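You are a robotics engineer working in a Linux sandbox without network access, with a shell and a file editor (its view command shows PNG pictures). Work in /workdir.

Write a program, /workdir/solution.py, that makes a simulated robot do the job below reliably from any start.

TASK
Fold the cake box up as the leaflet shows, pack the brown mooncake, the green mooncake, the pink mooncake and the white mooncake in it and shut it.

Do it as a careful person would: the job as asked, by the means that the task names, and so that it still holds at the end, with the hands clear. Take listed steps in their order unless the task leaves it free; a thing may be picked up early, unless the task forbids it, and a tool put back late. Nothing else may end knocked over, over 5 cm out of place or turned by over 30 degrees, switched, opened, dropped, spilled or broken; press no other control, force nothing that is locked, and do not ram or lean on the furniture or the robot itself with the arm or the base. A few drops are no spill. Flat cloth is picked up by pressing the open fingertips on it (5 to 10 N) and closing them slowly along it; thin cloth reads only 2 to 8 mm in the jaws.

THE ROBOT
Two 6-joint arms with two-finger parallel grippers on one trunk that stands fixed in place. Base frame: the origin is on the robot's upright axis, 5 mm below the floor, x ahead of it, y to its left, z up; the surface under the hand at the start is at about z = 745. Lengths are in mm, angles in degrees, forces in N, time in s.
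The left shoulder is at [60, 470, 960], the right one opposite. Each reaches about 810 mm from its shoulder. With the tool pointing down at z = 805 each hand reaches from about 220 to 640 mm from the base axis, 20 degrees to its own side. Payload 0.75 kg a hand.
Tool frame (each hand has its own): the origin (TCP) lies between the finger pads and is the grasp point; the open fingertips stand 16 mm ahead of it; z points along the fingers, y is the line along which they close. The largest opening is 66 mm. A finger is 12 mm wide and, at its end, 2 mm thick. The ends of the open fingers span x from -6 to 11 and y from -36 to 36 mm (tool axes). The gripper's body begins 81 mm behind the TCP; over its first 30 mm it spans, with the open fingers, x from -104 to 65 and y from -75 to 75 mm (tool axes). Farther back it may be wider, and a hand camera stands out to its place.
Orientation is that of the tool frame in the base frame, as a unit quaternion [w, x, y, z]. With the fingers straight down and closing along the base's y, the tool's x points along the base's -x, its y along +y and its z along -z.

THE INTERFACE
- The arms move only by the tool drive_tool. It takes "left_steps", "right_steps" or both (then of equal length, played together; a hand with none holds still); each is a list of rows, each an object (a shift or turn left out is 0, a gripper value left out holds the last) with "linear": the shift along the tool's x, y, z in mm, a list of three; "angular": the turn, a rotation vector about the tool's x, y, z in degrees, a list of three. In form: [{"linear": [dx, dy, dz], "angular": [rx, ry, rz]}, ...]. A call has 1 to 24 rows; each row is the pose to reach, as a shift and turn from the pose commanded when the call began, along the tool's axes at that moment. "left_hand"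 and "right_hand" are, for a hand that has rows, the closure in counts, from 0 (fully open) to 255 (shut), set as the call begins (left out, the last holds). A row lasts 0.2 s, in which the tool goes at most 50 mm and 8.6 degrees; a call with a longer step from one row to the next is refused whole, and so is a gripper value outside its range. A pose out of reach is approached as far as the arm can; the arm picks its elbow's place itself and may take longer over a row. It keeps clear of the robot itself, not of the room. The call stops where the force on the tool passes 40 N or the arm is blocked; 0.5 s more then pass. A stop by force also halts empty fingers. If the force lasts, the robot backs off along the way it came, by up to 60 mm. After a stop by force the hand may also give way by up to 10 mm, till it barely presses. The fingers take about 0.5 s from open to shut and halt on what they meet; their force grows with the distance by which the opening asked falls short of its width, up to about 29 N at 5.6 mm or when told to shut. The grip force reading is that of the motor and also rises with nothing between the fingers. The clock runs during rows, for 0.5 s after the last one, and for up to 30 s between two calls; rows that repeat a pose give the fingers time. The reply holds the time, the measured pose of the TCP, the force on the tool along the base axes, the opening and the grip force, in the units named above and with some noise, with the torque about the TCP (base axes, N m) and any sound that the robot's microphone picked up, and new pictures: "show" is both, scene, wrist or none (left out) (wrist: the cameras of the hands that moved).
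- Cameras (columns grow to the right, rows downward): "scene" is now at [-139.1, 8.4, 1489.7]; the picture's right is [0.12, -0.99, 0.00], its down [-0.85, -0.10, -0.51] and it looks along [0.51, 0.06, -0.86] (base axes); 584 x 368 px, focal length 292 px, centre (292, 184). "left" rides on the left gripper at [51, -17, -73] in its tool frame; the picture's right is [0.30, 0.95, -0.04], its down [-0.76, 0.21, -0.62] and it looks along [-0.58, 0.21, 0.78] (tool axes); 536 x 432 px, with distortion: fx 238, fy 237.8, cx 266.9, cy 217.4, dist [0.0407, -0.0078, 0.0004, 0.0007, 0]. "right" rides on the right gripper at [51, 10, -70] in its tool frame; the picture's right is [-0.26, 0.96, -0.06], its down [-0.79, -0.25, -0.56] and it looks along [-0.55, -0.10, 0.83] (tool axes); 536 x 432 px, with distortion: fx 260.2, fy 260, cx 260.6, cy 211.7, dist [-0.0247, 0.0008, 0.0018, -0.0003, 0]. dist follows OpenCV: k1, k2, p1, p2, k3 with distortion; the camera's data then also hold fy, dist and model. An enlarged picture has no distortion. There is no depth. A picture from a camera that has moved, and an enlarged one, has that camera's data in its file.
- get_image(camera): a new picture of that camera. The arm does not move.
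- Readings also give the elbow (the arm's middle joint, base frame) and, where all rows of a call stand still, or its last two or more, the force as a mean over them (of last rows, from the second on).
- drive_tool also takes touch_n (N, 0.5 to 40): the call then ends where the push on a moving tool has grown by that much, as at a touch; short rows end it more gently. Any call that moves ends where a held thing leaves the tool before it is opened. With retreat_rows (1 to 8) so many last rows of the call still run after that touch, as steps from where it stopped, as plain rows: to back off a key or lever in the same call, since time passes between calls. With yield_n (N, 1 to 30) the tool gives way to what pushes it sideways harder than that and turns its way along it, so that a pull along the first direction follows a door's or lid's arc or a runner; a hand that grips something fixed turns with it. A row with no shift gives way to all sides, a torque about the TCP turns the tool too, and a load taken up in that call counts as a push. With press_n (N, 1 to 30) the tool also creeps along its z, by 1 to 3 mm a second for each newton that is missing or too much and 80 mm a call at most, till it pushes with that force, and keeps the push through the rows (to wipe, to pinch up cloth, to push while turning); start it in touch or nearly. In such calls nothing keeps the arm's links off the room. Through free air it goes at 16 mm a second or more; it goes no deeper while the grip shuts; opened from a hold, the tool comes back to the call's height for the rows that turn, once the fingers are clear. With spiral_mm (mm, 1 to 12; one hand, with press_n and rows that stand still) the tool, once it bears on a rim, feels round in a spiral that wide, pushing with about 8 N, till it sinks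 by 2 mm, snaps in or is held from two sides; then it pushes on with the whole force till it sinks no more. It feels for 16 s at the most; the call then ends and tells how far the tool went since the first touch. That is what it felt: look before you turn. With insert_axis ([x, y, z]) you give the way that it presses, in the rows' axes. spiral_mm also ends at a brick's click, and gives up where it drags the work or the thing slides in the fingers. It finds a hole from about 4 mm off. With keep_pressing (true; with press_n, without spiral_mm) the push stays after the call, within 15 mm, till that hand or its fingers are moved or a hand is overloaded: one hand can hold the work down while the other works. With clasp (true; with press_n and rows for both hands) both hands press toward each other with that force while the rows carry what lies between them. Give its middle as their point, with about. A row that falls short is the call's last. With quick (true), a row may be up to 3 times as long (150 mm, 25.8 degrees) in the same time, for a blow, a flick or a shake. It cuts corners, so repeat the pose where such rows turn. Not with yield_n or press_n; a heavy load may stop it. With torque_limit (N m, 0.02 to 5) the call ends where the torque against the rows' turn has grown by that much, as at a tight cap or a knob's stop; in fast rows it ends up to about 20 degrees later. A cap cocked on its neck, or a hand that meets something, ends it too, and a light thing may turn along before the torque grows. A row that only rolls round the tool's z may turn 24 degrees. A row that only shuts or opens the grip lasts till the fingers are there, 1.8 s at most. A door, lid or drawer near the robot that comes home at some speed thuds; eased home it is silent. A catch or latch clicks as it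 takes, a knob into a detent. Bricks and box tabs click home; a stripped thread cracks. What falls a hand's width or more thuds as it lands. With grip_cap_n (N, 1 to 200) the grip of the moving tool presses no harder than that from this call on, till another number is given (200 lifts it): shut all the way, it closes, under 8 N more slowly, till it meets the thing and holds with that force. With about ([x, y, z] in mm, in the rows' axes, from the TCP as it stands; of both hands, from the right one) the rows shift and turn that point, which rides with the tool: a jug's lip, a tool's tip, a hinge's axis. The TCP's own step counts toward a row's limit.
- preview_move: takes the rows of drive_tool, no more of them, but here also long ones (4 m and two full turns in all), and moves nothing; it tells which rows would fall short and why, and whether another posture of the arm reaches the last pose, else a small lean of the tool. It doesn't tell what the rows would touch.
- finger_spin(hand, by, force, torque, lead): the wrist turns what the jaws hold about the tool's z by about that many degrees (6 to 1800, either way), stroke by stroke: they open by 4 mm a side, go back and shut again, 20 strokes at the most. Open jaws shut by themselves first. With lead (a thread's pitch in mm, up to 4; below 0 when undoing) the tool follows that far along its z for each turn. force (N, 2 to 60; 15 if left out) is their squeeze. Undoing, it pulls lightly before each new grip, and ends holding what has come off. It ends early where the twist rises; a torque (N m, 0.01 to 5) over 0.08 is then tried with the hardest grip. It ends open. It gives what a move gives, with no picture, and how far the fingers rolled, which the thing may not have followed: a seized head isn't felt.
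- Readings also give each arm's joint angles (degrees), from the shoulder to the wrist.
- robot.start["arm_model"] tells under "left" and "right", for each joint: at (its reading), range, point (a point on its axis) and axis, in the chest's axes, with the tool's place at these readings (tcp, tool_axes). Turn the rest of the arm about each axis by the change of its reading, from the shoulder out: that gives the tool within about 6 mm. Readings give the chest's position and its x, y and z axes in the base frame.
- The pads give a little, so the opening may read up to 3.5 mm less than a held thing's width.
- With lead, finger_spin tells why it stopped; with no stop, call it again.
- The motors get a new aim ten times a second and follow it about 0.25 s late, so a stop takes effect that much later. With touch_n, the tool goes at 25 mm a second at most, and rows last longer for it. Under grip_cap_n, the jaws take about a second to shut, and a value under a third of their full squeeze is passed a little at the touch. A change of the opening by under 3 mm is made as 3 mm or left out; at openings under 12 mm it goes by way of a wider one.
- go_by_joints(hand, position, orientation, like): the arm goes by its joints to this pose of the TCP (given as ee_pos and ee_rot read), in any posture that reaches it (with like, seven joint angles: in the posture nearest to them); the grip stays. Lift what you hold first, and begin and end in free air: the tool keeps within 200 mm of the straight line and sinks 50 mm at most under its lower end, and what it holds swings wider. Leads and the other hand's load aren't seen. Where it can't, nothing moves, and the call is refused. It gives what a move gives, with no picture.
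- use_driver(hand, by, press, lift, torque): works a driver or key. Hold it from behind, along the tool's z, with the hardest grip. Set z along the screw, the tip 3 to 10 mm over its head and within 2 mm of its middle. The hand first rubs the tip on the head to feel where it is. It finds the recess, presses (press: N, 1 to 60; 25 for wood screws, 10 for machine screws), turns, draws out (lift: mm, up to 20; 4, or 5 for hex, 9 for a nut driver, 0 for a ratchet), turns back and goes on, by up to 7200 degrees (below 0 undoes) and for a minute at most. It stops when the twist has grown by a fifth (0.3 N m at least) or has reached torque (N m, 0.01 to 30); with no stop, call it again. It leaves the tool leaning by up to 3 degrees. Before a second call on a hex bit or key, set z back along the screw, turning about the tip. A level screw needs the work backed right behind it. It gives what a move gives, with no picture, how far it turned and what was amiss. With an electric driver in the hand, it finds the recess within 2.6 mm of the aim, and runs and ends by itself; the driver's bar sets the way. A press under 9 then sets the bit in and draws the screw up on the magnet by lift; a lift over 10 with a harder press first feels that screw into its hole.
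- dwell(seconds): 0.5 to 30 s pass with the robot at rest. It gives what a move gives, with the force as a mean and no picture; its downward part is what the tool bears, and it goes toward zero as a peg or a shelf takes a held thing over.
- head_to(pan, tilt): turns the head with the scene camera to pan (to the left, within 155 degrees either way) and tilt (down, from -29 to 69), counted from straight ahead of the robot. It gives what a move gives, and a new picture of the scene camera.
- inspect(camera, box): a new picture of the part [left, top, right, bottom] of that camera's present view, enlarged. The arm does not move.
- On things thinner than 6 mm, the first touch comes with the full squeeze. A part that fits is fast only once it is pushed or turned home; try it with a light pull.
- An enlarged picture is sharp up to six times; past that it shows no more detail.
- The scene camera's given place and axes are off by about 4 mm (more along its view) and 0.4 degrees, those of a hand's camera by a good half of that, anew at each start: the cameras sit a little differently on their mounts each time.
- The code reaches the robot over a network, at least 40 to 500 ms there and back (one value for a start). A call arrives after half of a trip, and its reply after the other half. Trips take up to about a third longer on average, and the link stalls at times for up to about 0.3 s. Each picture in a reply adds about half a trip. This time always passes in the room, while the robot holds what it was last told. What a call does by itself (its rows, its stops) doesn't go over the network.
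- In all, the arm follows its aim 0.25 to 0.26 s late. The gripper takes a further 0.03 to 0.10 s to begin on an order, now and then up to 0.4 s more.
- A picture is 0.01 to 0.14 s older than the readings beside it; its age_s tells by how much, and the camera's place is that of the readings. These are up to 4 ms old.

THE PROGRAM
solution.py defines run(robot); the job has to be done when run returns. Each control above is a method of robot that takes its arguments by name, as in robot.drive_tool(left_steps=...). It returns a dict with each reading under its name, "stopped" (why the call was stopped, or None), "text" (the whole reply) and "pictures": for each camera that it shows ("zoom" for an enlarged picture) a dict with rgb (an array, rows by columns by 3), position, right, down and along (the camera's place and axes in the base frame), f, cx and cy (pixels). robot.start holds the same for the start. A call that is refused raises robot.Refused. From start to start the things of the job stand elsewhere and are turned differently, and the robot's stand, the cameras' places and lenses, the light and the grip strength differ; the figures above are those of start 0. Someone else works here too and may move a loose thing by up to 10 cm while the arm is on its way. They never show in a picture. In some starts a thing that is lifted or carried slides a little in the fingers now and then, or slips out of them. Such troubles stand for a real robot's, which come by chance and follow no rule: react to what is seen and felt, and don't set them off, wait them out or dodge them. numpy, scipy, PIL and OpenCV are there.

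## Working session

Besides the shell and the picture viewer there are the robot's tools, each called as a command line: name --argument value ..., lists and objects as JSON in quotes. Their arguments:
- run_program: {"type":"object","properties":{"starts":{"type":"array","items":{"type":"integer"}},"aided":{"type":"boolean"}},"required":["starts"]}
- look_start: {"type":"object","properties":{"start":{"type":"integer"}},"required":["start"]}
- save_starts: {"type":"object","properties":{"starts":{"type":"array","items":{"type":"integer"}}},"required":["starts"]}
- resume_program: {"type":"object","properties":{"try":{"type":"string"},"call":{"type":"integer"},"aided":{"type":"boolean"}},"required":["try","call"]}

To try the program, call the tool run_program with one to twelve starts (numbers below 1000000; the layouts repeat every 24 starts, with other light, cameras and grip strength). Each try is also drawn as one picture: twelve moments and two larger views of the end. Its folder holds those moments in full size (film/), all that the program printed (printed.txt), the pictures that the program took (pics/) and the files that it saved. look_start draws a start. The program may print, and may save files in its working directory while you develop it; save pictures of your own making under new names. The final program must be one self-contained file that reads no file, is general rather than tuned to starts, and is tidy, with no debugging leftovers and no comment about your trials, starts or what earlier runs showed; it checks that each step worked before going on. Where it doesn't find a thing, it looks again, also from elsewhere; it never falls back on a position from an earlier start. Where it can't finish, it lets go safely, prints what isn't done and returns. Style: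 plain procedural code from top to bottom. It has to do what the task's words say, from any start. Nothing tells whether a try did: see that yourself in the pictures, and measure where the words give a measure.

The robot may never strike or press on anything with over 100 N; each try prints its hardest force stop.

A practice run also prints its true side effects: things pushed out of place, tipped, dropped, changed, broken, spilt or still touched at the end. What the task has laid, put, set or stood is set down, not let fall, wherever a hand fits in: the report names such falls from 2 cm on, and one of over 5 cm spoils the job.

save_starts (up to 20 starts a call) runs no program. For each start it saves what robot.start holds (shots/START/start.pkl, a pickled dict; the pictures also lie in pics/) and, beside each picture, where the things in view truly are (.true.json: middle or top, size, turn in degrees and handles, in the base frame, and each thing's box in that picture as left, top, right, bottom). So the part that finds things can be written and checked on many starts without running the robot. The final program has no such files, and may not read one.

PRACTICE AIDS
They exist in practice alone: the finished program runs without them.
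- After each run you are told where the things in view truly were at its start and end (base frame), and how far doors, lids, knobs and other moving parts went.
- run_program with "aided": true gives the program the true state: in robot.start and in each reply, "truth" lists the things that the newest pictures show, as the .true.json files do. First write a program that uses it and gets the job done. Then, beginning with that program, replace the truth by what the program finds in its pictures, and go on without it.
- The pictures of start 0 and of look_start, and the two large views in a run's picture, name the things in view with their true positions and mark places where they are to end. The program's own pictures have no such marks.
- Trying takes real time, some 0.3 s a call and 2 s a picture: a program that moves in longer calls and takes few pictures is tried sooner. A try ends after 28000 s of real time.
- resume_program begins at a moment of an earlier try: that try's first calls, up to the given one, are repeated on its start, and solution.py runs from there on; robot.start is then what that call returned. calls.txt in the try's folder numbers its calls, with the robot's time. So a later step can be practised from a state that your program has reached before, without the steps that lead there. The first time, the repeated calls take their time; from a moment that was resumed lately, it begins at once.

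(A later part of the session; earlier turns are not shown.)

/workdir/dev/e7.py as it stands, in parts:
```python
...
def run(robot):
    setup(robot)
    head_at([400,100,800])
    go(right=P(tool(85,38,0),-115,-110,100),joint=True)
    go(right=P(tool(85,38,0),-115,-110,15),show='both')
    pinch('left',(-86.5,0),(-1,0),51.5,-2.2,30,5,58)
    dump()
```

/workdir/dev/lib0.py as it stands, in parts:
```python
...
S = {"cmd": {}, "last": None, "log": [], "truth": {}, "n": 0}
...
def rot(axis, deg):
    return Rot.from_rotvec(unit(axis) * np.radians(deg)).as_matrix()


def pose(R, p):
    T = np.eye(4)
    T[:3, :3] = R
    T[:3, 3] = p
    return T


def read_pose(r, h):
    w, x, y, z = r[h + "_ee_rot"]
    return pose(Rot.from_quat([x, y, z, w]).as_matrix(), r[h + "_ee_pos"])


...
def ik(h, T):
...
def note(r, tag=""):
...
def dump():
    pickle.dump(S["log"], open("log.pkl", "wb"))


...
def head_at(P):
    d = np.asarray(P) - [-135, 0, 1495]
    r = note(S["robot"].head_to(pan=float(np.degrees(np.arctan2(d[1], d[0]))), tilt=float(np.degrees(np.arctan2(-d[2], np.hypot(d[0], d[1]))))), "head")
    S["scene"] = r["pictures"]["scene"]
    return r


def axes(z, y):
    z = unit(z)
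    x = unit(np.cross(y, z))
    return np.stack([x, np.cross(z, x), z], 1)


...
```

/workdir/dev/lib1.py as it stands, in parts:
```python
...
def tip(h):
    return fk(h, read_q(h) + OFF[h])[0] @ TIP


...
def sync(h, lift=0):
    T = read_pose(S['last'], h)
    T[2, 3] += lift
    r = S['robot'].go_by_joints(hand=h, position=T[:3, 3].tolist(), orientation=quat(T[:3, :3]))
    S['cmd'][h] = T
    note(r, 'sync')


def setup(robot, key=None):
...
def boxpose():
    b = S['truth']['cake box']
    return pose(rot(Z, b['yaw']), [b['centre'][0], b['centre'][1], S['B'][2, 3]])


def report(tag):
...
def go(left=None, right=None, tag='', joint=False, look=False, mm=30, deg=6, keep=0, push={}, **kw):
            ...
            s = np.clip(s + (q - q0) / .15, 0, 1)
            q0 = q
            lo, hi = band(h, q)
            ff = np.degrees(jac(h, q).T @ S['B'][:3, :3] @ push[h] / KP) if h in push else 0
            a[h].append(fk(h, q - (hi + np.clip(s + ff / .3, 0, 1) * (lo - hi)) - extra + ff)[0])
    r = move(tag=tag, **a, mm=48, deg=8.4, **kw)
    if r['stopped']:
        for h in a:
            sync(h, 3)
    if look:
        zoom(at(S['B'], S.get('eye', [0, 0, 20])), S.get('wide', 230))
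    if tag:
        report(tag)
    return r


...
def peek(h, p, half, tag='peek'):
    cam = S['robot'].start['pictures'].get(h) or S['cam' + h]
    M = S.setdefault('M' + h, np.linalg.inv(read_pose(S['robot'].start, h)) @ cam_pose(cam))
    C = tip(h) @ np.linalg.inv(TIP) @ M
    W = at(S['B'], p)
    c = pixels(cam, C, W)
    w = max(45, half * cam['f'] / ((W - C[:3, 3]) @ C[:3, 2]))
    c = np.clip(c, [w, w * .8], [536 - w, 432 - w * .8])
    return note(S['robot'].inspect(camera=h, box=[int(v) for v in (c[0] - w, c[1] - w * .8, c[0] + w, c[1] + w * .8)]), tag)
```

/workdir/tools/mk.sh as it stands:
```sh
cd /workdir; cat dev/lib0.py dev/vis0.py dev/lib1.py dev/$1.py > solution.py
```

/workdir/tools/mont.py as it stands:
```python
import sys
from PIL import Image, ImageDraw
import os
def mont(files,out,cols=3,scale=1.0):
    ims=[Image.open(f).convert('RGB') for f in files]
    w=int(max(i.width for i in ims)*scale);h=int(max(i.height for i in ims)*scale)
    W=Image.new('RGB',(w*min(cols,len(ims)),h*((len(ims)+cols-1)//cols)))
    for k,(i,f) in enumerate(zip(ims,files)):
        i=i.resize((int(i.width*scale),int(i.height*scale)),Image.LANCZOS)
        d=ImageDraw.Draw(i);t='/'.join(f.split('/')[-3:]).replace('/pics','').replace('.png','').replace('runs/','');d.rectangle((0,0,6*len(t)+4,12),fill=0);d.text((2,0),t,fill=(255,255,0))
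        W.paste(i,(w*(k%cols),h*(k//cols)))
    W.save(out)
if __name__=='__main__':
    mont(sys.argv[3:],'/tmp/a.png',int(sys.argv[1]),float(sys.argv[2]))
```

run_program --starts '[13]' --aided true

```text
start 13: the program ran to its end; ended at 50 s after 34 calls; force stops 5, the hardest at 40 N; side effects: cake box front is still touched; cake box roll is still touched; picture: runs/015_start13/film.png
truly, at the start (base frame, mm): cake box middle [433.0, 76.0, 742.0], turned 20.0 degrees; brown mooncake middle [263.0, -230.0, 755.0], turned 6.0 degrees; cake box inside top [433.0, 77.0, 744.0], turned 20.0 degrees; green mooncake middle [437.0, -328.0, 755.0], turned -60.0 degrees; pink mooncake middle [557.0, -183.0, 755.0], turned 54.0 degrees; white mooncake middle [360.0, -149.0, 755.0], turned 117.0 degrees; cake box left side middle [328.0, 37.0, 742.0], turned to -0.0 degrees (shut 90.0, open 0.0); cake box left back ear middle [293.0, 133.0, 742.0], turned to 0.0 degrees (shut 90.0, open 0.0); cake box left front ear middle [363.0, -59.0, 742.0], turned to -0.0 degrees (shut 90.0, open 0.0); cake box back wall middle [398.0, 172.0, 742.0], turned to -0.0 degrees (shut 90.0, open 0.0); cake box left lid wing middle [269.0, 231.0, 742.0], turned to 0.0 degrees (shut 90.0, open 0.0); cake box front wall middle [468.0, -21.0, 742.0], turned to -0.0 degrees (shut 90.0, open 0.0); cake box wall top middle [478.0, -48.0, 742.0], turned to -0.0 degrees (shut 90.0, open 0.0); cake box lid middle [365.0, 263.0, 742.0], turned to 0.0 degrees (shut 90.0, open 0.0); cake box inner wall middle [488.0, -74.0, 742.0], turned to -0.0 degrees (shut 90.0, open 0.0); cake box right side middle [539.0, 114.0, 742.0], turned to -0.0 degrees (shut 90.0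, open 0.0)
truly, at the end (base frame, mm): cake box middle [436.0, 69.0, 742.0], turned 21.0 degrees; brown mooncake middle [263.0, -230.0, 755.0], turned 6.0 degrees; cake box inside top [436.0, 70.0, 744.0], turned 21.0 degrees; green mooncake middle [437.0, -328.0, 755.0], turned -60.0 degrees; pink mooncake middle [557.0, -183.0, 755.0], turned 54.0 degrees; white mooncake middle [360.0, -149.0, 755.0], turned 117.0 degrees; cake box left front ear middle [368.0, -67.0, 742.0], turned to 0.0 degrees (shut 90.0, open 0.0); cake box left side middle [331.0, 29.0, 742.0], turned to 0.0 degrees (shut 90.0, open 0.0); cake box wall top middle [483.0, -54.0, 742.0], turned to 0.7 degrees (shut 90.0, open 0.0); cake box front wall middle [472.0, -27.0, 742.0], turned to -0.0 degrees (shut 90.0, open 0.0); cake box inner wall middle [493.0, -81.0, 743.0], turned to 0.0 degrees (shut 90.0, open 0.0); cake box left back ear middle [296.0, 124.0, 742.0], turned to 0.1 degrees (shut 90.0, open 0.0); cake box back wall middle [401.0, 164.0, 742.0], turned to 0.0 degrees (shut 90.0, open 0.0); cake box right front ear middle [577.0, 12.0, 742.0], turned to -0.0 degrees (shut 90.0, open 0.0); cake box right side middle [541.0, 108.0, 742.0], turned to 0.0 degrees (shut 90.0, open 0.0); cake box left lid wing middle [270.0, 222.0, 742.0], turned to 0.0 degrees (shut 90.0, open 0.0)
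truly, parts that move: cake box left side turns from 90 (shut) to 0 (open) degrees: -0 at the start, -0 to -0 on the way, 0 at the end; cake box left back ear turns from 90 (shut) to 0 (open) degrees: 0 at the start, 0 to 0.1 on the way, 0.1 at the end; cake box left front ear turns from 90 (shut) to 0 (open) degrees: -0 at the start, -0 to -0 on the way, 0 at the end; cake box back wall turns from 90 (shut) to 0 (open) degrees: -0 at the start, -0 to -0 on the way, 0 at the end; cake box left lid wing turns from 90 (shut) to 0 (open) degrees: 0 at the start, 0 to 0 on the way, 0 at the end; cake box front wall turns from 90 (shut) to 0 (open) degrees: -0 at the start, -0.1 to -0 on the way, -0 at the end; cake box wall top turns from 90 (shut) to 0 (open) degrees: -0 at the start, -0 to 0.7 on the way, 0.7 at the end; cake box lid turns from 90 (shut) to 0 (open) degrees: 0 at the start, 0 to 0 on the way, 0 at the end
 10 low       | box 1,-4,-2 y20 t0 | l -102.4,-33.3,53.0 e 5.6,-33.3,51.3 g66/0 F -0.3,1.3,34.7
STOPPED 12 press stopped in row 9 (left hand): the force on the tool passed its limit at 40 N (the readings are from after the stop) (hand on the other arm); the commanded pose is now the measured one
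 13 press     | box 1,-4,-2 y20 t0 | l -103.1,-34.1,52.6 e 4.9,-34.1,54.8 g66/0 F 0.1,-0.4,0.8
 15 close     | box 1,-4,-2 y20 t0 | l -103.1,-34.1,52.6 e 4.9,-34.1,54.8 g58/0 F 0.1,-0.4,0.8
STOPPED 17 roll3 stopped in row 6 (left hand): the force on the tool passed its limit at 40 N (the readings are from after the stop) (hand on the other arm); the commanded pose is now the measured one
 18 roll3     | box -0,-6,-2 y21 t0 | l -101.7,-60.3,49.9 e 1.3,-26.1,49.4 g58/0 F 0.1,-0.3,1.0
STOPPED 20 roll8 stopped in row 5 (left hand): the force on the tool passed its limit at 40 N (the readings are from after the stop) (hand on the other arm); the commanded pose is now the measured one
 21 roll8     | box 0,-9,-2 y21 t0 | l -104.3,-64.1,50.3 e -1.5,-30.0,47.4 g58/0 F 0.1,-0.7,0.7
STOPPED 23 roll13 stopped in row 6 (left hand): the force on the tool passed its limit at 40 N (the readings are from after the stop) (hand on the other arm); the commanded pose is now the measured one
 24 roll13    | box 0,-9,-2 y21 t0 | l -112.3,-63.7,52.7 e -10.0,-29.5,47.3 g58/0 F 0.1,-0.7,0.4
STOPPED 26 roll18 stopped in row 6 (left hand): the force on the tool passed its limit at 40 N (the readings are from after the stop) (hand on the other arm); the commanded pose is now the measured one
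 27 roll18    | box 0,-9,-2 y21 t0 | l -116.2,-65.4,54.3 e -14.5,-31.2,46.4 g58/0 F 0.2,-1.0,0.3
 29 roll23    | box 0,-9,-2 y21 t0 | l -121.6,-65.2,55.5 e -20.8,-31.0,45.2 g58/0 F -2.5,-6.6,20.4
 31 roll28   WT1 | box 0,-9,-2 y21 t0 | l -100.9,-40.5,13.0 e -1.2,-6.4,0.5 g56/0 F 0.1,-2.7,5.2
 33 open     WT1 | box 0,-8,-2 y21 t0 | l -101.9,-33.0,18.9 e 0.7,1.2,-2.6 g66/0 F 0.1,-0.3,-4.4
 34 up       WT1 | box 0,-8,-2 y21 t0 | l -101.8,-33.1,76.8 e 0.8,1.1,0.3 g66/0 F 0.3,-1.5,-6.5
```

```bash
cd /workdir && python3 tools/mont.py 3 0.9 runs/015_start13/pics/*_zoom.png $(ls runs/015_start13/pics/*_right.png | tail -1)
```

```text
(no output)
```

View /tmp/a.png

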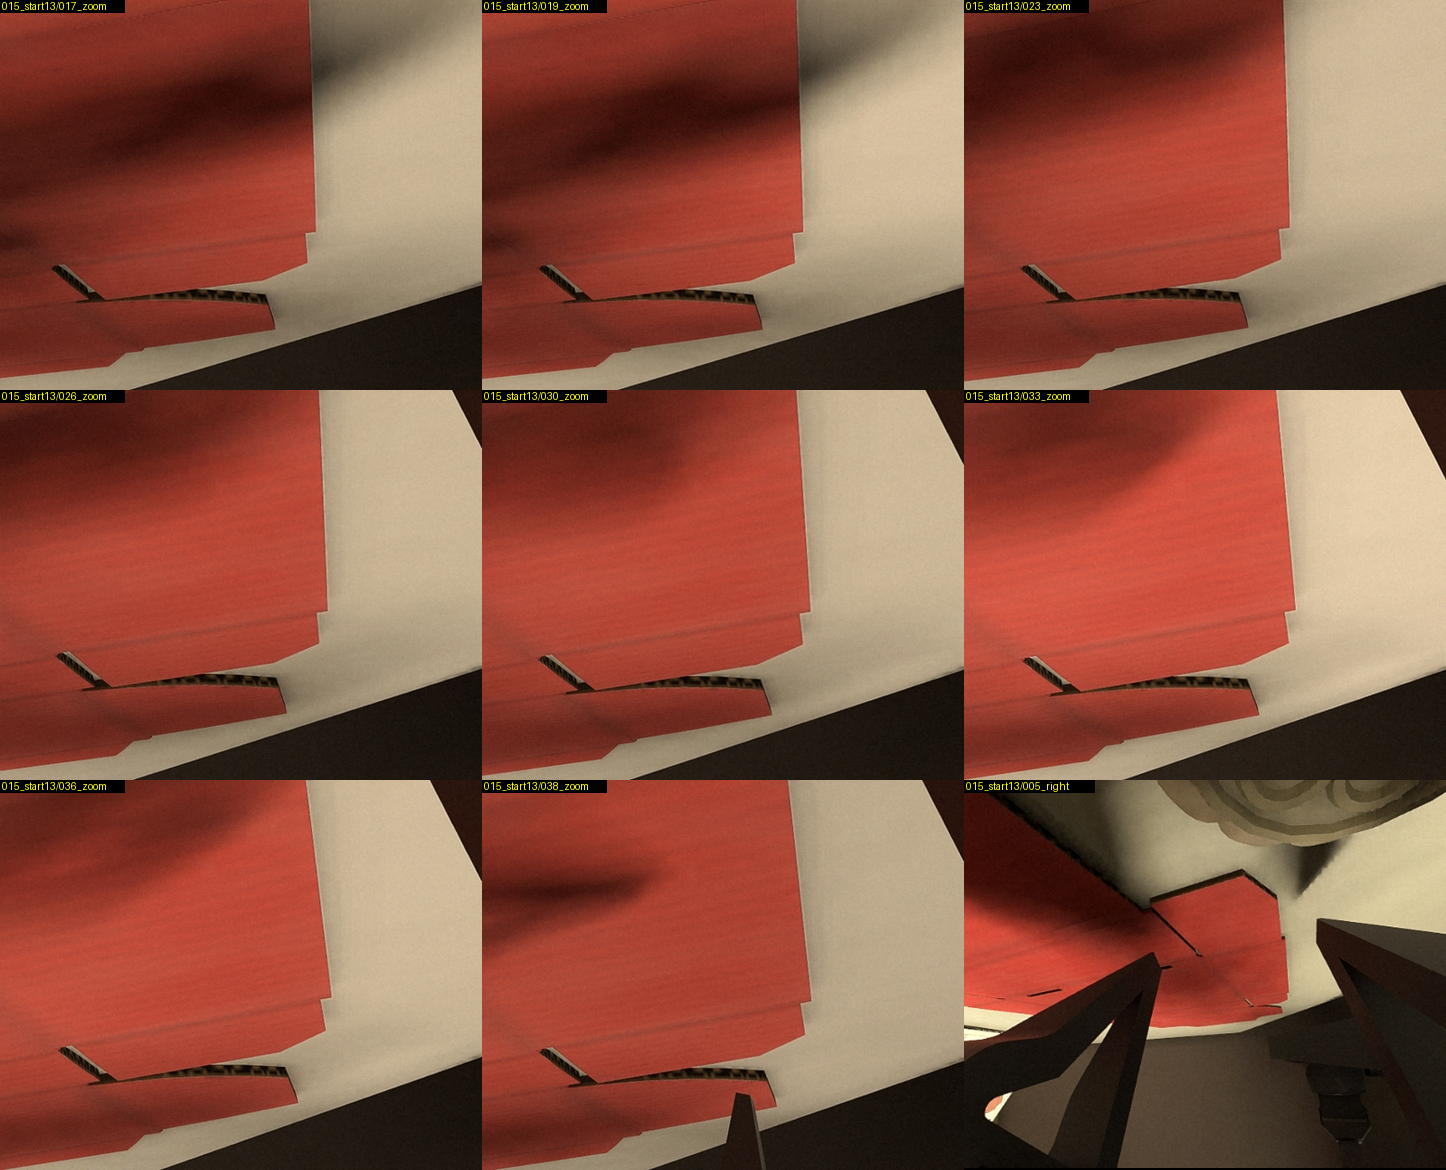

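```bash
cd /workdir && sed -i 's/go(right=P(tool(85,38,0),-115,-110,100),joint=True)/go(right=P(tool(85,38,0),-120,-150,100),joint=True)/; s/go(right=P(tool(85,38,0),-115,-110,15),show=.both.)/go(right=P(tool(85,38,0),-120,-150,25),show="both")/; s/pinch(.left.,(-86.5,0),(-1,0),51.5,-2.2,30,5,58)/pinch("left",(-86.5,40),(-1,0),51.5,-2.2,35,5,58)/' dev/e7.py && python3 - <<'EOF'
s=open('/workdir/dev/lib1.py').read()
s=s.replace("            sync(h, 3)","            S['cmd'][h] = read_pose(r, h)")
s=s.replace("w = max(45, half","w = max(36, half")
open('/workdir/dev/lib1.py','w').write(s)
EOF
sh tools/mk.sh e7; cat tools/mont.py
```

```text
import sys
from PIL import Image, ImageDraw
import os
def mont(files,out,cols=3,scale=1.0):
    ims=[Image.open(f).convert('RGB') for f in files]
    w=int(max(i.width for i in ims)*scale);h=int(max(i.height for i in ims)*scale)
    W=Image.new('RGB',(w*min(cols,len(ims)),h*((len(ims)+cols-1)//cols)))
    for k,(i,f) in enumerate(zip(ims,files)):
        i=i.resize((int(i.width*scale),int(i.height*scale)),Image.LANCZOS)
        d=ImageDraw.Draw(i);t='/'.join(f.split('/')[-3:]).replace('/pics','').replace('.png','').replace('runs/','');d.rectangle((0,0,6*len(t)+4,12),fill=0);d.text((2,0),t,fill=(255,255,0))
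        W.paste(i,(w*(k%cols),h*(k//cols)))
    W.save(out)
if __name__=='__main__':
    mont(sys.argv[3:],'/tmp/a.png',int(sys.argv[1]),float(sys.argv[2]))
```

run_program --starts '[13]' --aided true

```text
start 13: the program ran to its end; ended at 30 s after 29 calls; force stops 0; side effects: none; picture: runs/016_start13/film.png
truly, at the start (base frame, mm): cake box middle [433.0, 76.0, 742.0], turned 20.0 degrees; brown mooncake middle [263.0, -230.0, 755.0], turned 6.0 degrees; cake box inside top [433.0, 77.0, 744.0], turned 20.0 degrees; green mooncake middle [437.0, -328.0, 755.0], turned -60.0 degrees; pink mooncake middle [557.0, -183.0, 755.0], turned 54.0 degrees; white mooncake middle [360.0, -149.0, 755.0], turned 117.0 degrees; cake box left side middle [328.0, 37.0, 742.0], turned to -0.0 degrees (shut 90.0, open 0.0); cake box left back ear middle [293.0, 133.0, 742.0], turned to 0.0 degrees (shut 90.0, open 0.0); cake box left front ear middle [363.0, -59.0, 742.0], turned to -0.0 degrees (shut 90.0, open 0.0); cake box back wall middle [398.0, 172.0, 742.0], turned to -0.0 degrees (shut 90.0, open 0.0); cake box left lid wing middle [269.0, 231.0, 742.0], turned to 0.0 degrees (shut 90.0, open 0.0); cake box front wall middle [468.0, -21.0, 742.0], turned to -0.0 degrees (shut 90.0, open 0.0); cake box wall top middle [478.0, -48.0, 742.0], turned to -0.0 degrees (shut 90.0, open 0.0); cake box lid middle [365.0, 263.0, 742.0], turned to 0.0 degrees (shut 90.0, open 0.0); cake box inner wall middle [488.0, -74.0, 742.0], turned to -0.0 degrees (shut 90.0, open 0.0); cake box right side middle [539.0, 114.0, 742.0], turned to -0.0 degrees (shut 90.0, open 0.0)
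truly, at the end (base frame, mm): cake box middle [433.0, 75.0, 742.0], turned 20.0 degrees; brown mooncake middle [263.0, -230.0, 755.0], turned 6.0 degrees; cake box inside top [432.0, 76.0, 744.0], turned 20.0 degrees; green mooncake middle [437.0, -328.0, 755.0], turned -60.0 degrees; pink mooncake middle [557.0, -183.0, 755.0], turned 54.0 degrees; white mooncake middle [360.0, -149.0, 755.0], turned 117.0 degrees; cake box left front ear middle [362.0, -59.0, 742.0], turned to 0.0 degrees (shut 90.0, open 0.0); cake box left side middle [327.0, 37.0, 742.0], turned to 0.0 degrees (shut 90.0, open 0.0); cake box left back ear middle [293.0, 133.0, 742.0], turned to 0.0 degrees (shut 90.0, open 0.0); cake box inner wall middle [487.0, -75.0, 742.0], turned to -0.0 degrees (shut 90.0, open 0.0); cake box wall top middle [477.0, -49.0, 742.0], turned to -0.0 degrees (shut 90.0, open 0.0); cake box front wall middle [467.0, -21.0, 742.0], turned to 0.0 degrees (shut 90.0, open 0.0); cake box back wall middle [398.0, 171.0, 742.0], turned to 0.0 degrees (shut 90.0, open 0.0); cake box left lid wing middle [269.0, 231.0, 742.0], turned to 0.0 degrees (shut 90.0, open 0.0); cake box lid middle [366.0, 262.0, 742.0], turned to -0.0 degrees (shut 90.0, open 0.0); cake box right side middle [538.0, 113.0, 742.0], turned to 0.0 degrees (shut 90.0, open 0.0)
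truly, parts that move: cake box left side turns from 90 (shut) to 0 (open) degrees: -0 at the start, -0 to 11.5 on the way, 0 at the end; cake box left back ear turns from 90 (shut) to 0 (open) degrees: 0 at the start, 0 to 0 on the way, 0 at the end; cake box left front ear turns from 90 (shut) to 0 (open) degrees: -0 at the start, -0 to -0 on the way, 0 at the end; cake box back wall turns from 90 (shut) to 0 (open) degrees: -0 at the start, -0 to -0 on the way, 0 at the end; cake box left lid wing turns from 90 (shut) to 0 (open) degrees: 0 at the start, 0 to 0 on the way, 0 at the end; cake box front wall turns from 90 (shut) to 0 (open) degrees: -0 at the start, -0 to -0 on the way, 0 at the end; cake box wall top turns from 90 (shut) to 0 (open) degrees: -0 at the start, -0 to -0 on the way, -0 at the end; cake box lid turns from 90 (shut) to 0 (open) degrees: 0 at the start, 0 to 0 on the way, -0 at the end
  9 low       | box 0,0,-2 y20 t0 | l -107.8,37.0,4.7 e 0.2,-3.0,2.9 g66/0 F -0.5,2.0,7.7
 10 press     | box 1,-0,-2 y20 t0 | l -108.0,40.8,-1.6 e 0.0,0.8,0.7 g66/0 F -0.4,1.6,8.9
 12 close     | box -0,-1,-2 y20 t0 | l -107.6,40.5,-1.5 e 0.3,0.5,0.8 g61/7 F -0.4,1.6,9.2
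 14 roll3    LS6 | box -0,-1,-2 y20 t0 | l -107.3,40.8,1.0 e 0.3,0.3,0.5 g60/6 F 0.3,-1.5,2.8
 16 roll8    LS12 | box -0,-1,-2 y20 t0 | l -106.9,41.5,3.7 e 0.4,1.0,0.6 g60/6 F -0.1,-0.1,1.9
 18 roll13    | box -1,-1,-2 y20 t0 | l -105.6,41.3,6.1 e 1.3,0.8,0.4 g57/0 F 0.1,-0.2,2.7
 20 roll18    | box -1,-1,-2 y20 t0 | l -105.0,41.6,8.6 e 1.1,1.1,0.3 g57/0 F 0.1,-0.4,3.2
 22 roll23    | box -1,-1,-2 y20 t0 | l -103.8,41.5,10.8 e 1.4,1.0,0.0 g57/0 F -0.2,0.6,1.5
 24 roll28    | box -1,-1,-2 y20 t0 | l -102.7,41.6,13.3 e 1.4,1.2,0.1 g57/0 F 0.0,-0.2,2.1
 26 roll33    | box -1,-1,-2 y20 t0 | l -101.1,41.5,15.3 e 1.7,1.0,-0.2 g57/0 F -0.1,0.3,2.1
 28 open      | box -0,-1,-2 y20 t0 | l -103.6,40.3,21.4 e 0.6,-0.2,-2.5 g66/0 F -0.2,0.4,-2.3
 29 up        | box -0,-1,-2 y20 t0 | l -105.1,41.4,79.2 e -0.9,0.9,0.3 g66/0 F -0.0,-0.3,-1.1
```

```bash
cd /workdir && python3 tools/mont.py 3 0.8 $(ls -r runs/016_start13/pics/*_zoom.png) && python3 -c "
from PIL import Image
Image.open('/tmp/a.png').rotate(180).save('/tmp/a.png')"
```

```text
(no output)
```

View /tmp/a.png

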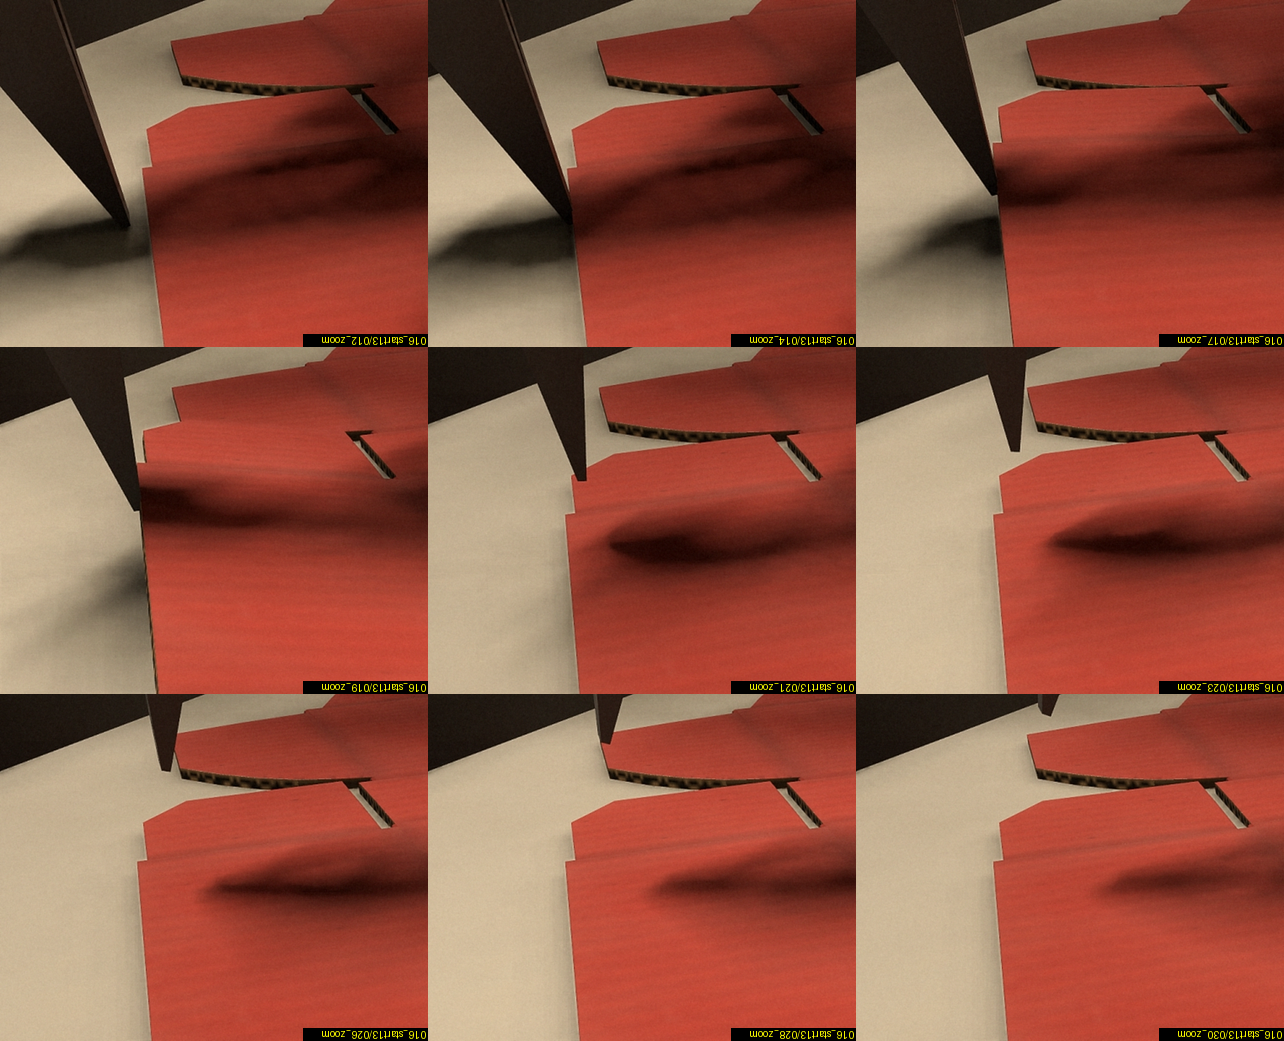

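```bash
cd /workdir && cat > dev/e7.py <<'EOF'

def best_roll(h,R,p):
    c=[R,R@rot(Z,180)]
    return min(c,key=lambda R:abs(ik(h,S['B']@pose(R,p))[0][5]))

def pinch(h,name,hinge,out,L,t0,seq,sq,Fz=6,deg=2):
    print('--',name,t0,seq,sq,Fz,deg)
    S['B']=boxpose()
    hinge=np.array([*hinge,0.]);out=np.array([*out,0.]);ax=np.cross(out,Z)
    R0=best_roll(h,axes(-Z,out),hinge)
    I=hinge+out*(L+3-66)
    def Q(th,z,g):
        M=rot(ax,th)
        return pose(M@R0,I+Z*z+M@out*g/2)
    def rep(tag):
        T=np.linalg.inv(S['B'])@tip(h);r=S['last'];gp=r[h+'_finger_gap'];y=T[:3,1]*np.sign(T[:3,1]@out)
        i,o=T[:3,3]-y*gp/2-hinge,T[:3,3]+y*gp/2-hinge
        a=S['truth'][name]['now'];M=rot(ax,a)
        print(f"{tag:7s} t{r['t']:.1f} ang {a:.1f} tilt {np.degrees(np.arcsin(y[2])):.1f} in {i@out:.1f},{i[2]:.1f} out {(o+Z*1.5)@M@out:.1f},{(o+Z*1.5)@M@Z-1.5:.1f} g {gp}/{r[h+'_grip_force']} Fz {r[h+'_force'][2]}")
    T=np.linalg.inv(S['B'])@tip(h);T[2,3]=max(T[2,3],80)
    g=h[0]+'gap'
    G=lambda T,**kw:go(**{h:T},**kw)
    G(T,grip_cap_n=200,**{g:66})
    G(Q(t0,80,66),joint=True,show='wrist')
    G(Q(t0,6,66),mm=15)
    G(Q(t0,3,66),mm=2)
    F={h:[0,0,-Fz]}
    G(Q(t0,-1,66),mm=2,push=F);rep('press')
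    go(**{g:sq});rep('close')
    gp=S['last'][h+'_finger_gap']
    T=np.linalg.inv(S['B'])@tip(h);I=T[:3,3]-out*gp/2;I[2]=0
    t=t0
    for th in seq:
        if th<0: note(S['robot'].dwell(seconds=-th))
        else:
            G([Q(u,-1,gp) for u in np.linspace(t,th,1+int(np.ceil((th-t)/deg)))[1:]],push=F,deg=8.3);t=th
        rep(f'r{th}')
    G(Q(t,5,66),**{g:66},hold=2,grip_cap_n=200)
    G(Q(t,60,66));rep('up')

def run(robot):
    setup(robot)
    head_at([400,100,800])
    pinch("left",'left side',(-86.5,40),(-1,0),51.5,-2.2,[4,-1,-2,-4,8,-1,-2,12,-1],58,12)
    pinch("left",'left side',(-86.5,40),(-1,0),51.5,-2.2,[28],58,14,7.6)
    pinch('left','left lid wing',(-82.1,215),(-1,0),43.2,-2.2,[4,-2,10,16,22,28],57,16,3)
    pinch('left','lid flap',(0,271),(0,1),42,-2.2,[4,-2,10,16,22,28],59,16,3)
    dump()
EOF
sh tools/mk.sh e7
```

```text
(no output)
```

run_program --starts '[13]' --aided true

```text
start 13: the program ran to its end; ended at 93 s after 57 calls; force stops 0; side effects: none; picture: runs/017_start13/film.png
truly, at the start (base frame, mm): cake box middle [433.0, 76.0, 742.0], turned 20.0 degrees; brown mooncake middle [263.0, -230.0, 755.0], turned 6.0 degrees; cake box inside top [433.0, 77.0, 744.0], turned 20.0 degrees; green mooncake middle [437.0, -328.0, 755.0], turned -60.0 degrees; pink mooncake middle [557.0, -183.0, 755.0], turned 54.0 degrees; white mooncake middle [360.0, -149.0, 755.0], turned 117.0 degrees; cake box left side middle [328.0, 37.0, 742.0], turned to -0.0 degrees (shut 90.0, open 0.0); cake box left back ear middle [293.0, 133.0, 742.0], turned to 0.0 degrees (shut 90.0, open 0.0); cake box left front ear middle [363.0, -59.0, 742.0], turned to -0.0 degrees (shut 90.0, open 0.0); cake box back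 wall middle [398.0, 172.0, 742.0], turned to -0.0 degrees (shut 90.0, open 0.0); cake box left lid wing middle [269.0, 231.0, 742.0], turned to 0.0 degrees (shut 90.0, open 0.0); cake box front wall middle [468.0, -21.0, 742.0], turned to -0.0 degrees (shut 90.0, open 0.0); cake box wall top middle [478.0, -48.0, 742.0], turned to -0.0 degrees (shut 90.0, open 0.0); cake box lid middle [365.0, 263.0, 742.0], turned to 0.0 degrees (shut 90.0, open 0.0); cake box inner wall middle [488.0, -74.0, 742.0], turned to -0.0 degrees (shut 90.0, open 0.0); cake box right side middle [539.0, 114.0, 742.0], turned to -0.0 degrees (shut 90.0, open 0.0)
truly, at the end (base frame, mm): cake box middle [431.0, 75.0, 742.0], turned 20.0 degrees; brown mooncake middle [263.0, -230.0, 755.0], turned 6.0 degrees; cake box inside top [430.0, 77.0, 744.0], turned 20.0 degrees; green mooncake middle [437.0, -328.0, 755.0], turned -60.0 degrees; pink mooncake middle [557.0, -183.0, 755.0], turned 54.0 degrees; white mooncake middle [360.0, -149.0, 755.0], turned 117.0 degrees; cake box lid flap middle [332.0, 349.0, 742.0], turned to 0.1 degrees (shut 90.0, open 0.0); cake box lid middle [363.0, 262.0, 742.0], turned to 0.0 degrees (shut 90.0, open 0.0); cake box left lid wing middle [267.0, 231.0, 745.0], turned to 8.5 degrees (shut 90.0, open 0.0); cake box right lid wing middle [458.0, 300.0, 742.0], turned to 0.1 degrees (shut 90.0, open 0.0); cake box back wall middle [396.0, 171.0, 742.0], turned to -0.0 degrees (shut 90.0, open 0.0); cake box left back ear middle [292.0, 133.0, 748.0], turned to 0.0 degrees (shut 90.0, open 0.0); cake box right back ear middle [502.0, 209.0, 742.0], turned to 0.0 degrees (shut 90.0, open 0.0); cake box left side middle [326.0, 37.0, 748.0], turned to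 13.3 degrees (shut 90.0, open 0.0); cake box right side middle [536.0, 113.0, 742.0], turned to -0.0 degrees (shut 90.0, open 0.0); cake box inner wall middle [485.0, -75.0, 742.0], turned to -0.0 degrees (shut 90.0, open 0.0)
truly, parts that move: cake box left side turns from 90 (shut) to 0 (open) degrees: -0 at the start, -0 to 38 on the way, 13.3 at the end; cake box left back ear turns from 90 (shut) to 0 (open) degrees: 0 at the start, 0 to 0 on the way, 0 at the end; cake box left front ear turns from 90 (shut) to 0 (open) degrees: -0 at the start, -0 to -0 on the way, 0 at the end; cake box back wall turns from 90 (shut) to 0 (open) degrees: -0 at the start, -0 to -0 on the way, -0 at the end; cake box left lid wing turns from 90 (shut) to 0 (open) degrees: 0 at the start, 0 to 24.9 on the way, 8.5 at the end; cake box front wall turns from 90 (shut) to 0 (open) degrees: -0 at the start, -0 to -0 on the way, 0 at the end; cake box wall top turns from 90 (shut) to 0 (open) degrees: -0 at the start, -0 to -0 on the way, -0 at the end; cake box lid turns from 90 (shut) to 0 (open) degrees: 0 at the start, 0 to 0 on the way, 0 at the end
2     t22.1 ang 7.4 tilt 3.5 in -10.7,-0.3 out 51.4,-3.1 g 62.0/8.1 Fz 16.5
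r-4     t26.6 ang 7.4 tilt 3.5 in -10.8,-0.3 out 51.3,-3.1 g 62.0/9.4 Fz 16.2
r8      t27.6 ang 12.1 tilt 7.3 in -11.1,-0.4 out 51.2,-3.3 g 62.0/8.4 Fz 17.7
r-1     t29.2 ang 12.2 tilt 7.4 in -11.0,-0.4 out 51.2,-3.3 g 62.0/7.9 Fz 17.3
r-2     t31.7 ang 12.2 tilt 7.4 in -10.8,-0.4 out 51.0,-3.3 g 61.6/7.9 Fz 15.7
r12     t32.7 ang 16.7 tilt 11.1 in -11.0,-0.1 out 51.1,-3.0 g 61.6/7.7 Fz 17.3
r-1     t34.3 ang 17.0 tilt 11.4 in -10.8,-0.1 out 51.0,-3.0 g 61.2/6.7 Fz 17.9
up      t36.4 ang 2.1 tilt 11.8 in -11.8,61.0 out 55.5,72.5 g 65.9/0.1 Fz -5.4
-- left side -2.2 [28] 58 14 7.6
press   t41.9 ang 2.1 tilt -2.4 in -12.0,-0.4 out 53.7,-5.2 g 65.9/0.1 Fz 20.4
close   t47.5 ang 2.1 tilt -2.5 in -10.6,-0.5 out 51.6,-5.1 g 62.4/9.1 Fz 20.2
r28     t48.9 ang 38.0 tilt 26.7 in -10.5,0.1 out 50.8,-5.4 g 59.3/2.3 Fz 21.9
up      t51.0 ang 13.3 tilt 27.8 in -11.4,61.1 out 67.1,78.6 g 65.9/0.1 Fz -5.0
-- left lid wing -2.2 [4, -2, 10, 16, 22, 28] 57 16 3
press   t58.1 ang 0.0 tilt -2.3 in -19.7,-0.5 out 46.2,-3.0 g 65.9/0.0 Fz 18.1
close   t63.7 ang 0.0 tilt -2.5 in -17.9,-0.5 out 43.3,-3.2 g 61.2/7.8 Fz 21.4
r4      t64.9 ang 9.0 tilt 3.7 in -18.0,-0.6 out 42.9,-3.4 g 60.8/7.7 Fz 18.8
r-2     t67.4 ang 9.0 tilt 3.7 in -17.9,-0.6 out 43.0,-3.4 g 60.8/7.3 Fz 17.9
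r10     t68.4 ang 16.5 tilt 9.1 in -17.9,-0.3 out 42.8,-3.0 g 60.1/6.6 Fz 20.7
r16     t69.4 ang 24.9 tilt 15.0 in -18.1,-0.4 out 42.5,-3.0 g 59.3/4.4 Fz 25.3
r22     t70.3 ang 8.5 tilt 20.7 in -18.3,-0.3 out 36.6,14.2 g 55.8/0.1 Fz 21.6
r28     t71.3 ang 8.5 tilt 26.5 in -18.3,-0.2 out 34.4,19.5 g 55.0/0.1 Fz 25.1
up      t73.5 ang 8.5 tilt 27.8 in -18.1,60.7 out 53.5,84.5 g 65.9/0.1 Fz -4.8
-- lid flap -2.2 [4, -2, 10, 16, 22, 28] 59 16 3
press   t82.0 ang 0.1 tilt -2.1 in -19.2,-0.9 out 45.9,-3.3 g 65.1/0.1 Fz 22.9
close   t83.0 ang 0.3 tilt -2.1 in -18.4,-0.9 out 42.7,-3.4 g 61.2/4.7 Fz 22.6
r4      t84.1 ang 8.2 tilt 3.5 in -18.4,-0.8 out 42.5,-3.2 g 60.8/3.5 Fz 17.0
r-2     t86.7 ang 8.5 tilt 3.6 in -18.4,-0.8 out 42.5,-3.2 g 60.8/3.3 Fz 16.7
r10     t87.7 ang 0.1 tilt 9.2 in -18.5,-0.5 out 39.2,8.8 g 58.5/0.1 Fz 21.0
r16     t88.6 ang 0.1 tilt 15.1 in -18.4,-0.4 out 37.4,14.6 g 57.7/0.1 Fz 22.2
r22     t89.6 ang 0.1 tilt 20.7 in -18.7,-0.5 out 34.6,19.5 g 56.9/0.1 Fz 25.1
r28     t90.6 ang 0.1 tilt 26.6 in -18.8,-0.2 out 31.5,24.9 g 56.2/0.1 Fz 27.2
up      t92.8 ang 0.1 tilt 27.7 in -18.3,60.1 out 40.2,90.7 g 65.9/0.1 Fz -5.6
```

```bash
cd /workdir && cat > dev/e8.py <<'EOF'

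def best_roll(h,R,p):
    c=[R,R@rot(Z,180)]
    return min(c,key=lambda R:abs(ik(h,S['B']@pose(R,p))[0][5]))

def wait(s,tag='wait'):
    note(S['robot'].dwell(seconds=s));report(tag)

def pinch(h,name,hinge,out,L,top,lean=0,t0=-2.2,Fz=15):
    S['B']=boxpose()
    hinge=np.array([*hinge,0.]);out=np.array([*out,0.]);ax=np.cross(out,Z)
    R0=best_roll(h,rot(out,lean)@axes(-Z,out),hinge)
    I=hinge+out*(L+3-66)
    def Q(th,z,g):
        M=rot(ax,th)
        return pose(M@R0,I+Z*z+M@(out*g/2+Z*6*abs(np.sin(np.radians(lean)))))
    T=np.linalg.inv(S['B'])@tip(h);T[2,3]=max(T[2,3],80)
    g=h[0]+'gap'
    G=lambda T,**kw:go(**{h:T},**kw)
    G(T,grip_cap_n=200,**{g:66})
    G(Q(t0,80,66),joint=True,show='wrist')
    G(Q(t0,6,66),mm=15)
    G(Q(t0,3,66),mm=2)
    F={h:[0,0,-Fz]}
    G(Q(t0,-1,66),mm=2,push=F,tag='press')
    go(**{g:40},grip_cap_n=9,tag='close')
    gp=S['last'][h+'_finger_gap']
    T=np.linalg.inv(S['B'])@tip(h);I=T[:3,3]-out*gp/2;I[2]=0
    G([Q(u,-1,gp) for u in np.linspace(t0,top,9)[1:]],push=F,deg=8.3,tag='roll')
    wait(3)
    G(Q(top,2,66),**{g:66},grip_cap_n=200,tag='open')
    def W(a,r): 
        M=rot(ax,a)
        return pose(rot(ax,a-90)@R0,hinge-1.5*Z+M@out*r)
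    return G,W,g

def run(robot):
    setup(robot)
    head_at([400,100,800])
    G,W,g=pinch("left",'left side',(-86.5,20),(-1,0),51.5,-0+45)
    a=S['truth']['left side']['now']
    G(W(a,60),lgap=30,tag='align',look=True)
    dump()
EOF
sh tools/mk.sh e8; python3 - <<'EOF'
import numpy as np
exec(open('/workdir/dev/lib0.py').read())
out=np.array([-1,0,0.]);ax=np.cross(out,Z)
print(rot(ax,45)@out, rot(ax,45)@-Z)
EOF
```

```text
[-0.7  0.   0.7] [-0.7  0.  -0.7]
```

```bash
cd /workdir && python3 - <<'EOF'
s=open('dev/e8.py').read()
s=s[:s.index("    a=S['truth']['left side']")]+'''    G([W(110,30),W(75,25)],tag='align',look=True)
    G(W(75,13),mm=4,tag='in')
    go(lgap=0,tag='grip',look=True)
    a0=75
    for a,t in ((90,0),(90,3),(105,0),(105,2),(105,10),(125,0),(140,3)):
        G([W(u,13) for u in np.linspace(a0,a,4)[1:]],tag=f'fold{a}')
        if t: wait(t,f'hold{t}')
        a0=a-15
        G(W(a0,13),lgap=30,tag='open')
        wait(5)
        go(lgap=0,tag='grip')
    go(lgap=30)
    G(W(a0,80),look=True)
    wait(30);wait(30)
    dump()
'''
open('dev/e8.py','w').write(s)
EOF
sh tools/mk.sh e8
```

```text
(no output)
```

run_program --starts '[13]' --aided true

```text
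start 13: the program ran to its end; ended at 182 s after 54 calls; force stops 0; side effects: none; picture: runs/018_start13/film.png
truly, at the start (base frame, mm): cake box middle [433.0, 76.0, 742.0], turned 20.0 degrees; brown mooncake middle [263.0, -230.0, 755.0], turned 6.0 degrees; cake box inside top [433.0, 77.0, 744.0], turned 20.0 degrees; green mooncake middle [437.0, -328.0, 755.0], turned -60.0 degrees; pink mooncake middle [557.0, -183.0, 755.0], turned 54.0 degrees; white mooncake middle [360.0, -149.0, 755.0], turned 117.0 degrees; cake box left side middle [328.0, 37.0, 742.0], turned to -0.0 degrees (shut 90.0, open 0.0); cake box left back ear middle [293.0, 133.0, 742.0], turned to 0.0 degrees (shut 90.0, open 0.0); cake box left front ear middle [363.0, -59.0, 742.0], turned to -0.0 degrees (shut 90.0, open 0.0); cake box back wall middle [398.0, 172.0, 742.0], turned to -0.0 degrees (shut 90.0, open 0.0); cake box left lid wing middle [269.0, 231.0, 742.0], turned to 0.0 degrees (shut 90.0, open 0.0); cake box front wall middle [468.0, -21.0, 742.0], turned to -0.0 degrees (shut 90.0, open 0.0); cake box wall top middle [478.0, -48.0, 742.0], turned to -0.0 degrees (shut 90.0, open 0.0); cake box lid middle [365.0, 263.0, 742.0], turned to 0.0 degrees (shut 90.0, open 0.0); cake box inner wall middle [488.0, -74.0, 742.0], turned to -0.0 degrees (shut 90.0, open 0.0); cake box right side middle [539.0, 114.0, 742.0], turned to -0.0 degrees (shut 90.0, open 0.0)
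truly, at the end (base frame, mm): cake box middle [533.0, 86.0, 742.0], turned 17.0 degrees; brown mooncake middle [263.0, -230.0, 755.0], turned 6.0 degrees; cake box inside top [533.0, 88.0, 744.0], turned 17.0 degrees; green mooncake middle [437.0, -328.0, 755.0], turned -60.0 degrees; pink mooncake middle [557.0, -183.0, 755.0], turned 54.0 degrees; white mooncake middle [360.0, -149.0, 755.0], turned 117.0 degrees; cake box left side middle [427.0, 53.0, 750.0], turned to 17.4 degrees (shut 90.0, open 0.0); cake box left back ear middle [397.0, 150.0, 750.0], turned to -0.1 degrees (shut 90.0, open 0.0); cake box left front ear middle [458.0, -45.0, 750.0], turned to 0.2 degrees (shut 90.0, open 0.0); cake box back wall middle [503.0, 184.0, 742.0], turned to -0.0 degrees (shut 90.0, open 0.0); cake box left lid wing middle [376.0, 249.0, 743.0], turned to 1.2 degrees (shut 90.0, open 0.0); cake box front wall middle [564.0, -12.0, 742.0], turned to 0.0 degrees (shut 90.0, open 0.0); cake box wall top middle [573.0, -39.0, 742.0], turned to 0.1 degrees (shut 90.0, open 0.0); cake box lid middle [474.0, 276.0, 742.0], turned to 0.0 degrees (shut 90.0, open 0.0); cake box inner wall middle [581.0, -66.0, 742.0], turned to 0.0 degrees (shut 90.0, open 0.0); cake box right side middle [640.0, 120.0, 742.0], turned to 0.3 degrees (shut 90.0, open 0.0)
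truly, parts that move: cake box left side turns from 90 (shut) to 0 (open) degrees: -0 at the start, -0 to 52.1 on the way, 17.4 at the end; cake box left back ear turns from 90 (shut) to 0 (open) degrees: 0 at the start, -0.1 to 0 on the way, -0.1 at the end; cake box left front ear turns from 90 (shut) to 0 (open) degrees: -0 at the start, -0 to 0.3 on the way, 0.2 at the end; cake box back wall turns from 90 (shut) to 0 (open) degrees: -0 at the start, -0.9 to 1.6 on the way, -0 at the end; cake box left lid wing turns from 90 (shut) to 0 (open) degrees: 0 at the start, 0 to 1.9 on the way, 1.2 at the end; cake box front wall turns from 90 (shut) to 0 (open) degrees: -0 at the start, -0 to 0.5 on the way, 0 at the end; cake box wall top turns from 90 (shut) to 0 (open) degrees: -0 at the start, -0 to 0.1 on the way, 0.1 at the end; cake box lid turns from 90 (shut) to 0 (open) degrees: 0 at the start, -0.4 to 0.7 on the way, 0 at the end
t0 | l -87.8,13.1,20.2 e -4.6,-6.9,9.1 g15/23 F -1.2,0.6,2.1
 28 open     LS21 LW1 | box 39,-18,-2 y21 t0 | l -87.7,17.3,13.1 e -1.2,-2.7,1.6 g30/0 F -0.3,0.5,4.0
 29 wait     LS21 LW1 | box 39,-18,-2 y21 t0 | l -87.0,18.0,12.7 e -0.5,-2.0,1.2 g30/0 F -0.1,-0.1,1.9
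 30 grip     LS18 LW1 | box 53,-18,-2 y21 t0 | l -86.4,17.8,15.7 e 0.1,-2.2,4.2 g0/17 F -0.1,0.2,1.3
 31 fold105  LS18 LW1 | box 56,-18,-2 y21 t0 | l -82.5,19.1,11.7 e 0.6,-0.9,0.7 g0/17 F -0.1,0.0,-2.7
 32 hold2    LS18 LW1 | box 56,-18,-2 y21 t0 | l -82.9,18.9,11.5 e 0.3,-1.1,0.5 g0/17 F -0.1,0.1,-1.9
 33 open     LS17 LW1 | box 76,-19,-2 y20 t0 | l -88.0,18.9,12.2 e -1.5,-1.1,0.7 g30/0 F -0.1,-0.0,0.4
 34 wait     LS17 LW1 | box 76,-19,-2 y20 t0 | l -87.1,19.3,12.2 e -0.6,-0.7,0.7 g30/0 F 0.0,-0.1,-0.0
 35 grip     LS17 LW1 | box 76,-19,-2 y20 t0 | l -87.1,19.6,12.1 e -0.6,-0.4,0.6 g0/18 F 0.1,-0.4,-0.3
 36 fold105  LS17 LW1 | box 76,-19,-2 y20 t0 | l -80.7,20.4,10.3 e 2.5,0.4,-0.8 g0/18 F 0.0,0.4,-4.1
 37 hold10   LS17 LW1 | box 76,-19,-2 y20 t0 | l -81.1,20.2,10.4 e 2.0,0.2,-0.7 g0/18 F -0.0,0.4,-3.2
 38 open     LS17 LW1 | box 79,-20,-2 y19 t0 | l -88.0,17.7,12.6 e -1.5,-2.3,1.1 g30/0 F -0.1,0.4,2.8
 39 wait     LS17 LW1 | box 79,-20,-2 y19 t0 | l -87.5,17.9,12.5 e -1.0,-2.1,1.0 g30/0 F -0.1,0.4,2.5
 40 grip     LS17 LW1 | box 79,-20,-2 y19 t0 | l -87.6,18.4,12.3 e -1.1,-1.6,0.8 g0/18 F 0.0,-0.0,1.2
 41 fold125  LS17 LW1 | box 79,-20,-2 y19 t0 | l -75.1,21.5,9.3 e 3.9,1.5,0.1 g0/18 F -0.1,0.3,-4.1
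 42 open     LS18 LW1 | box 89,-23,-2 y18 t0 | l -82.3,18.2,11.9 e -0.3,-1.8,1.2 g30/0 F -0.1,0.3,2.0
 43 wait     LS18 LW1 | box 89,-23,-2 y18 t0 | l -82.0,18.6,11.5 e 0.1,-1.4,0.8 g30/0 F 0.0,0.0,1.2
 44 grip     LS18 LW1 | box 89,-23,-2 y18 t0 | l -81.8,18.3,11.4 e 0.2,-1.7,0.7 g0/18 F 0.1,-0.2,0.9
 45 fold140  LS16 LW1 | box 89,-23,-2 y18 t0 | l -75.4,20.7,5.4 e 1.1,0.7,-1.5 g0/18 F -0.3,1.0,-3.2
 46 hold3    LS17 LW1 | box 89,-23,-2 y18 t0 | l -75.4,20.7,5.6 e 1.2,0.7,-1.2 g0/18 F -0.3,0.9,-2.3
 47 open     LS17 LW1 | box 97,-25,-2 y17 t0 | l -79.2,18.2,9.4 e -0.2,-1.8,0.2 g30/0 F 0.1,-0.5,1.5
 48 wait     LS17 LW1 | box 97,-25,-2 y17 t0 | l -79.0,18.7,9.6 e 0.1,-1.3,0.4 g30/0 F 0.1,-0.2,0.4
 49 grip     LS17 LW1 | box 97,-25,-2 y17 t0 | l -78.2,19.0,9.2 e 0.8,-1.0,0.0 g0/18 F -0.1,0.3,-0.8
 53 wait     LS17 LW1 | box 97,-25,-2 y17 t0 | l -38.5,18.6,68.1 e 2.1,-1.4,4.0 g30/0 F -0.1,0.3,-0.0
 54 wait     LS17 LW1 | box 97,-25,-2 y17 t0 | l -38.5,18.6,68.1 e 2.1,-1.4,4.0 g30/0 F -0.0,0.1,-0.2
```

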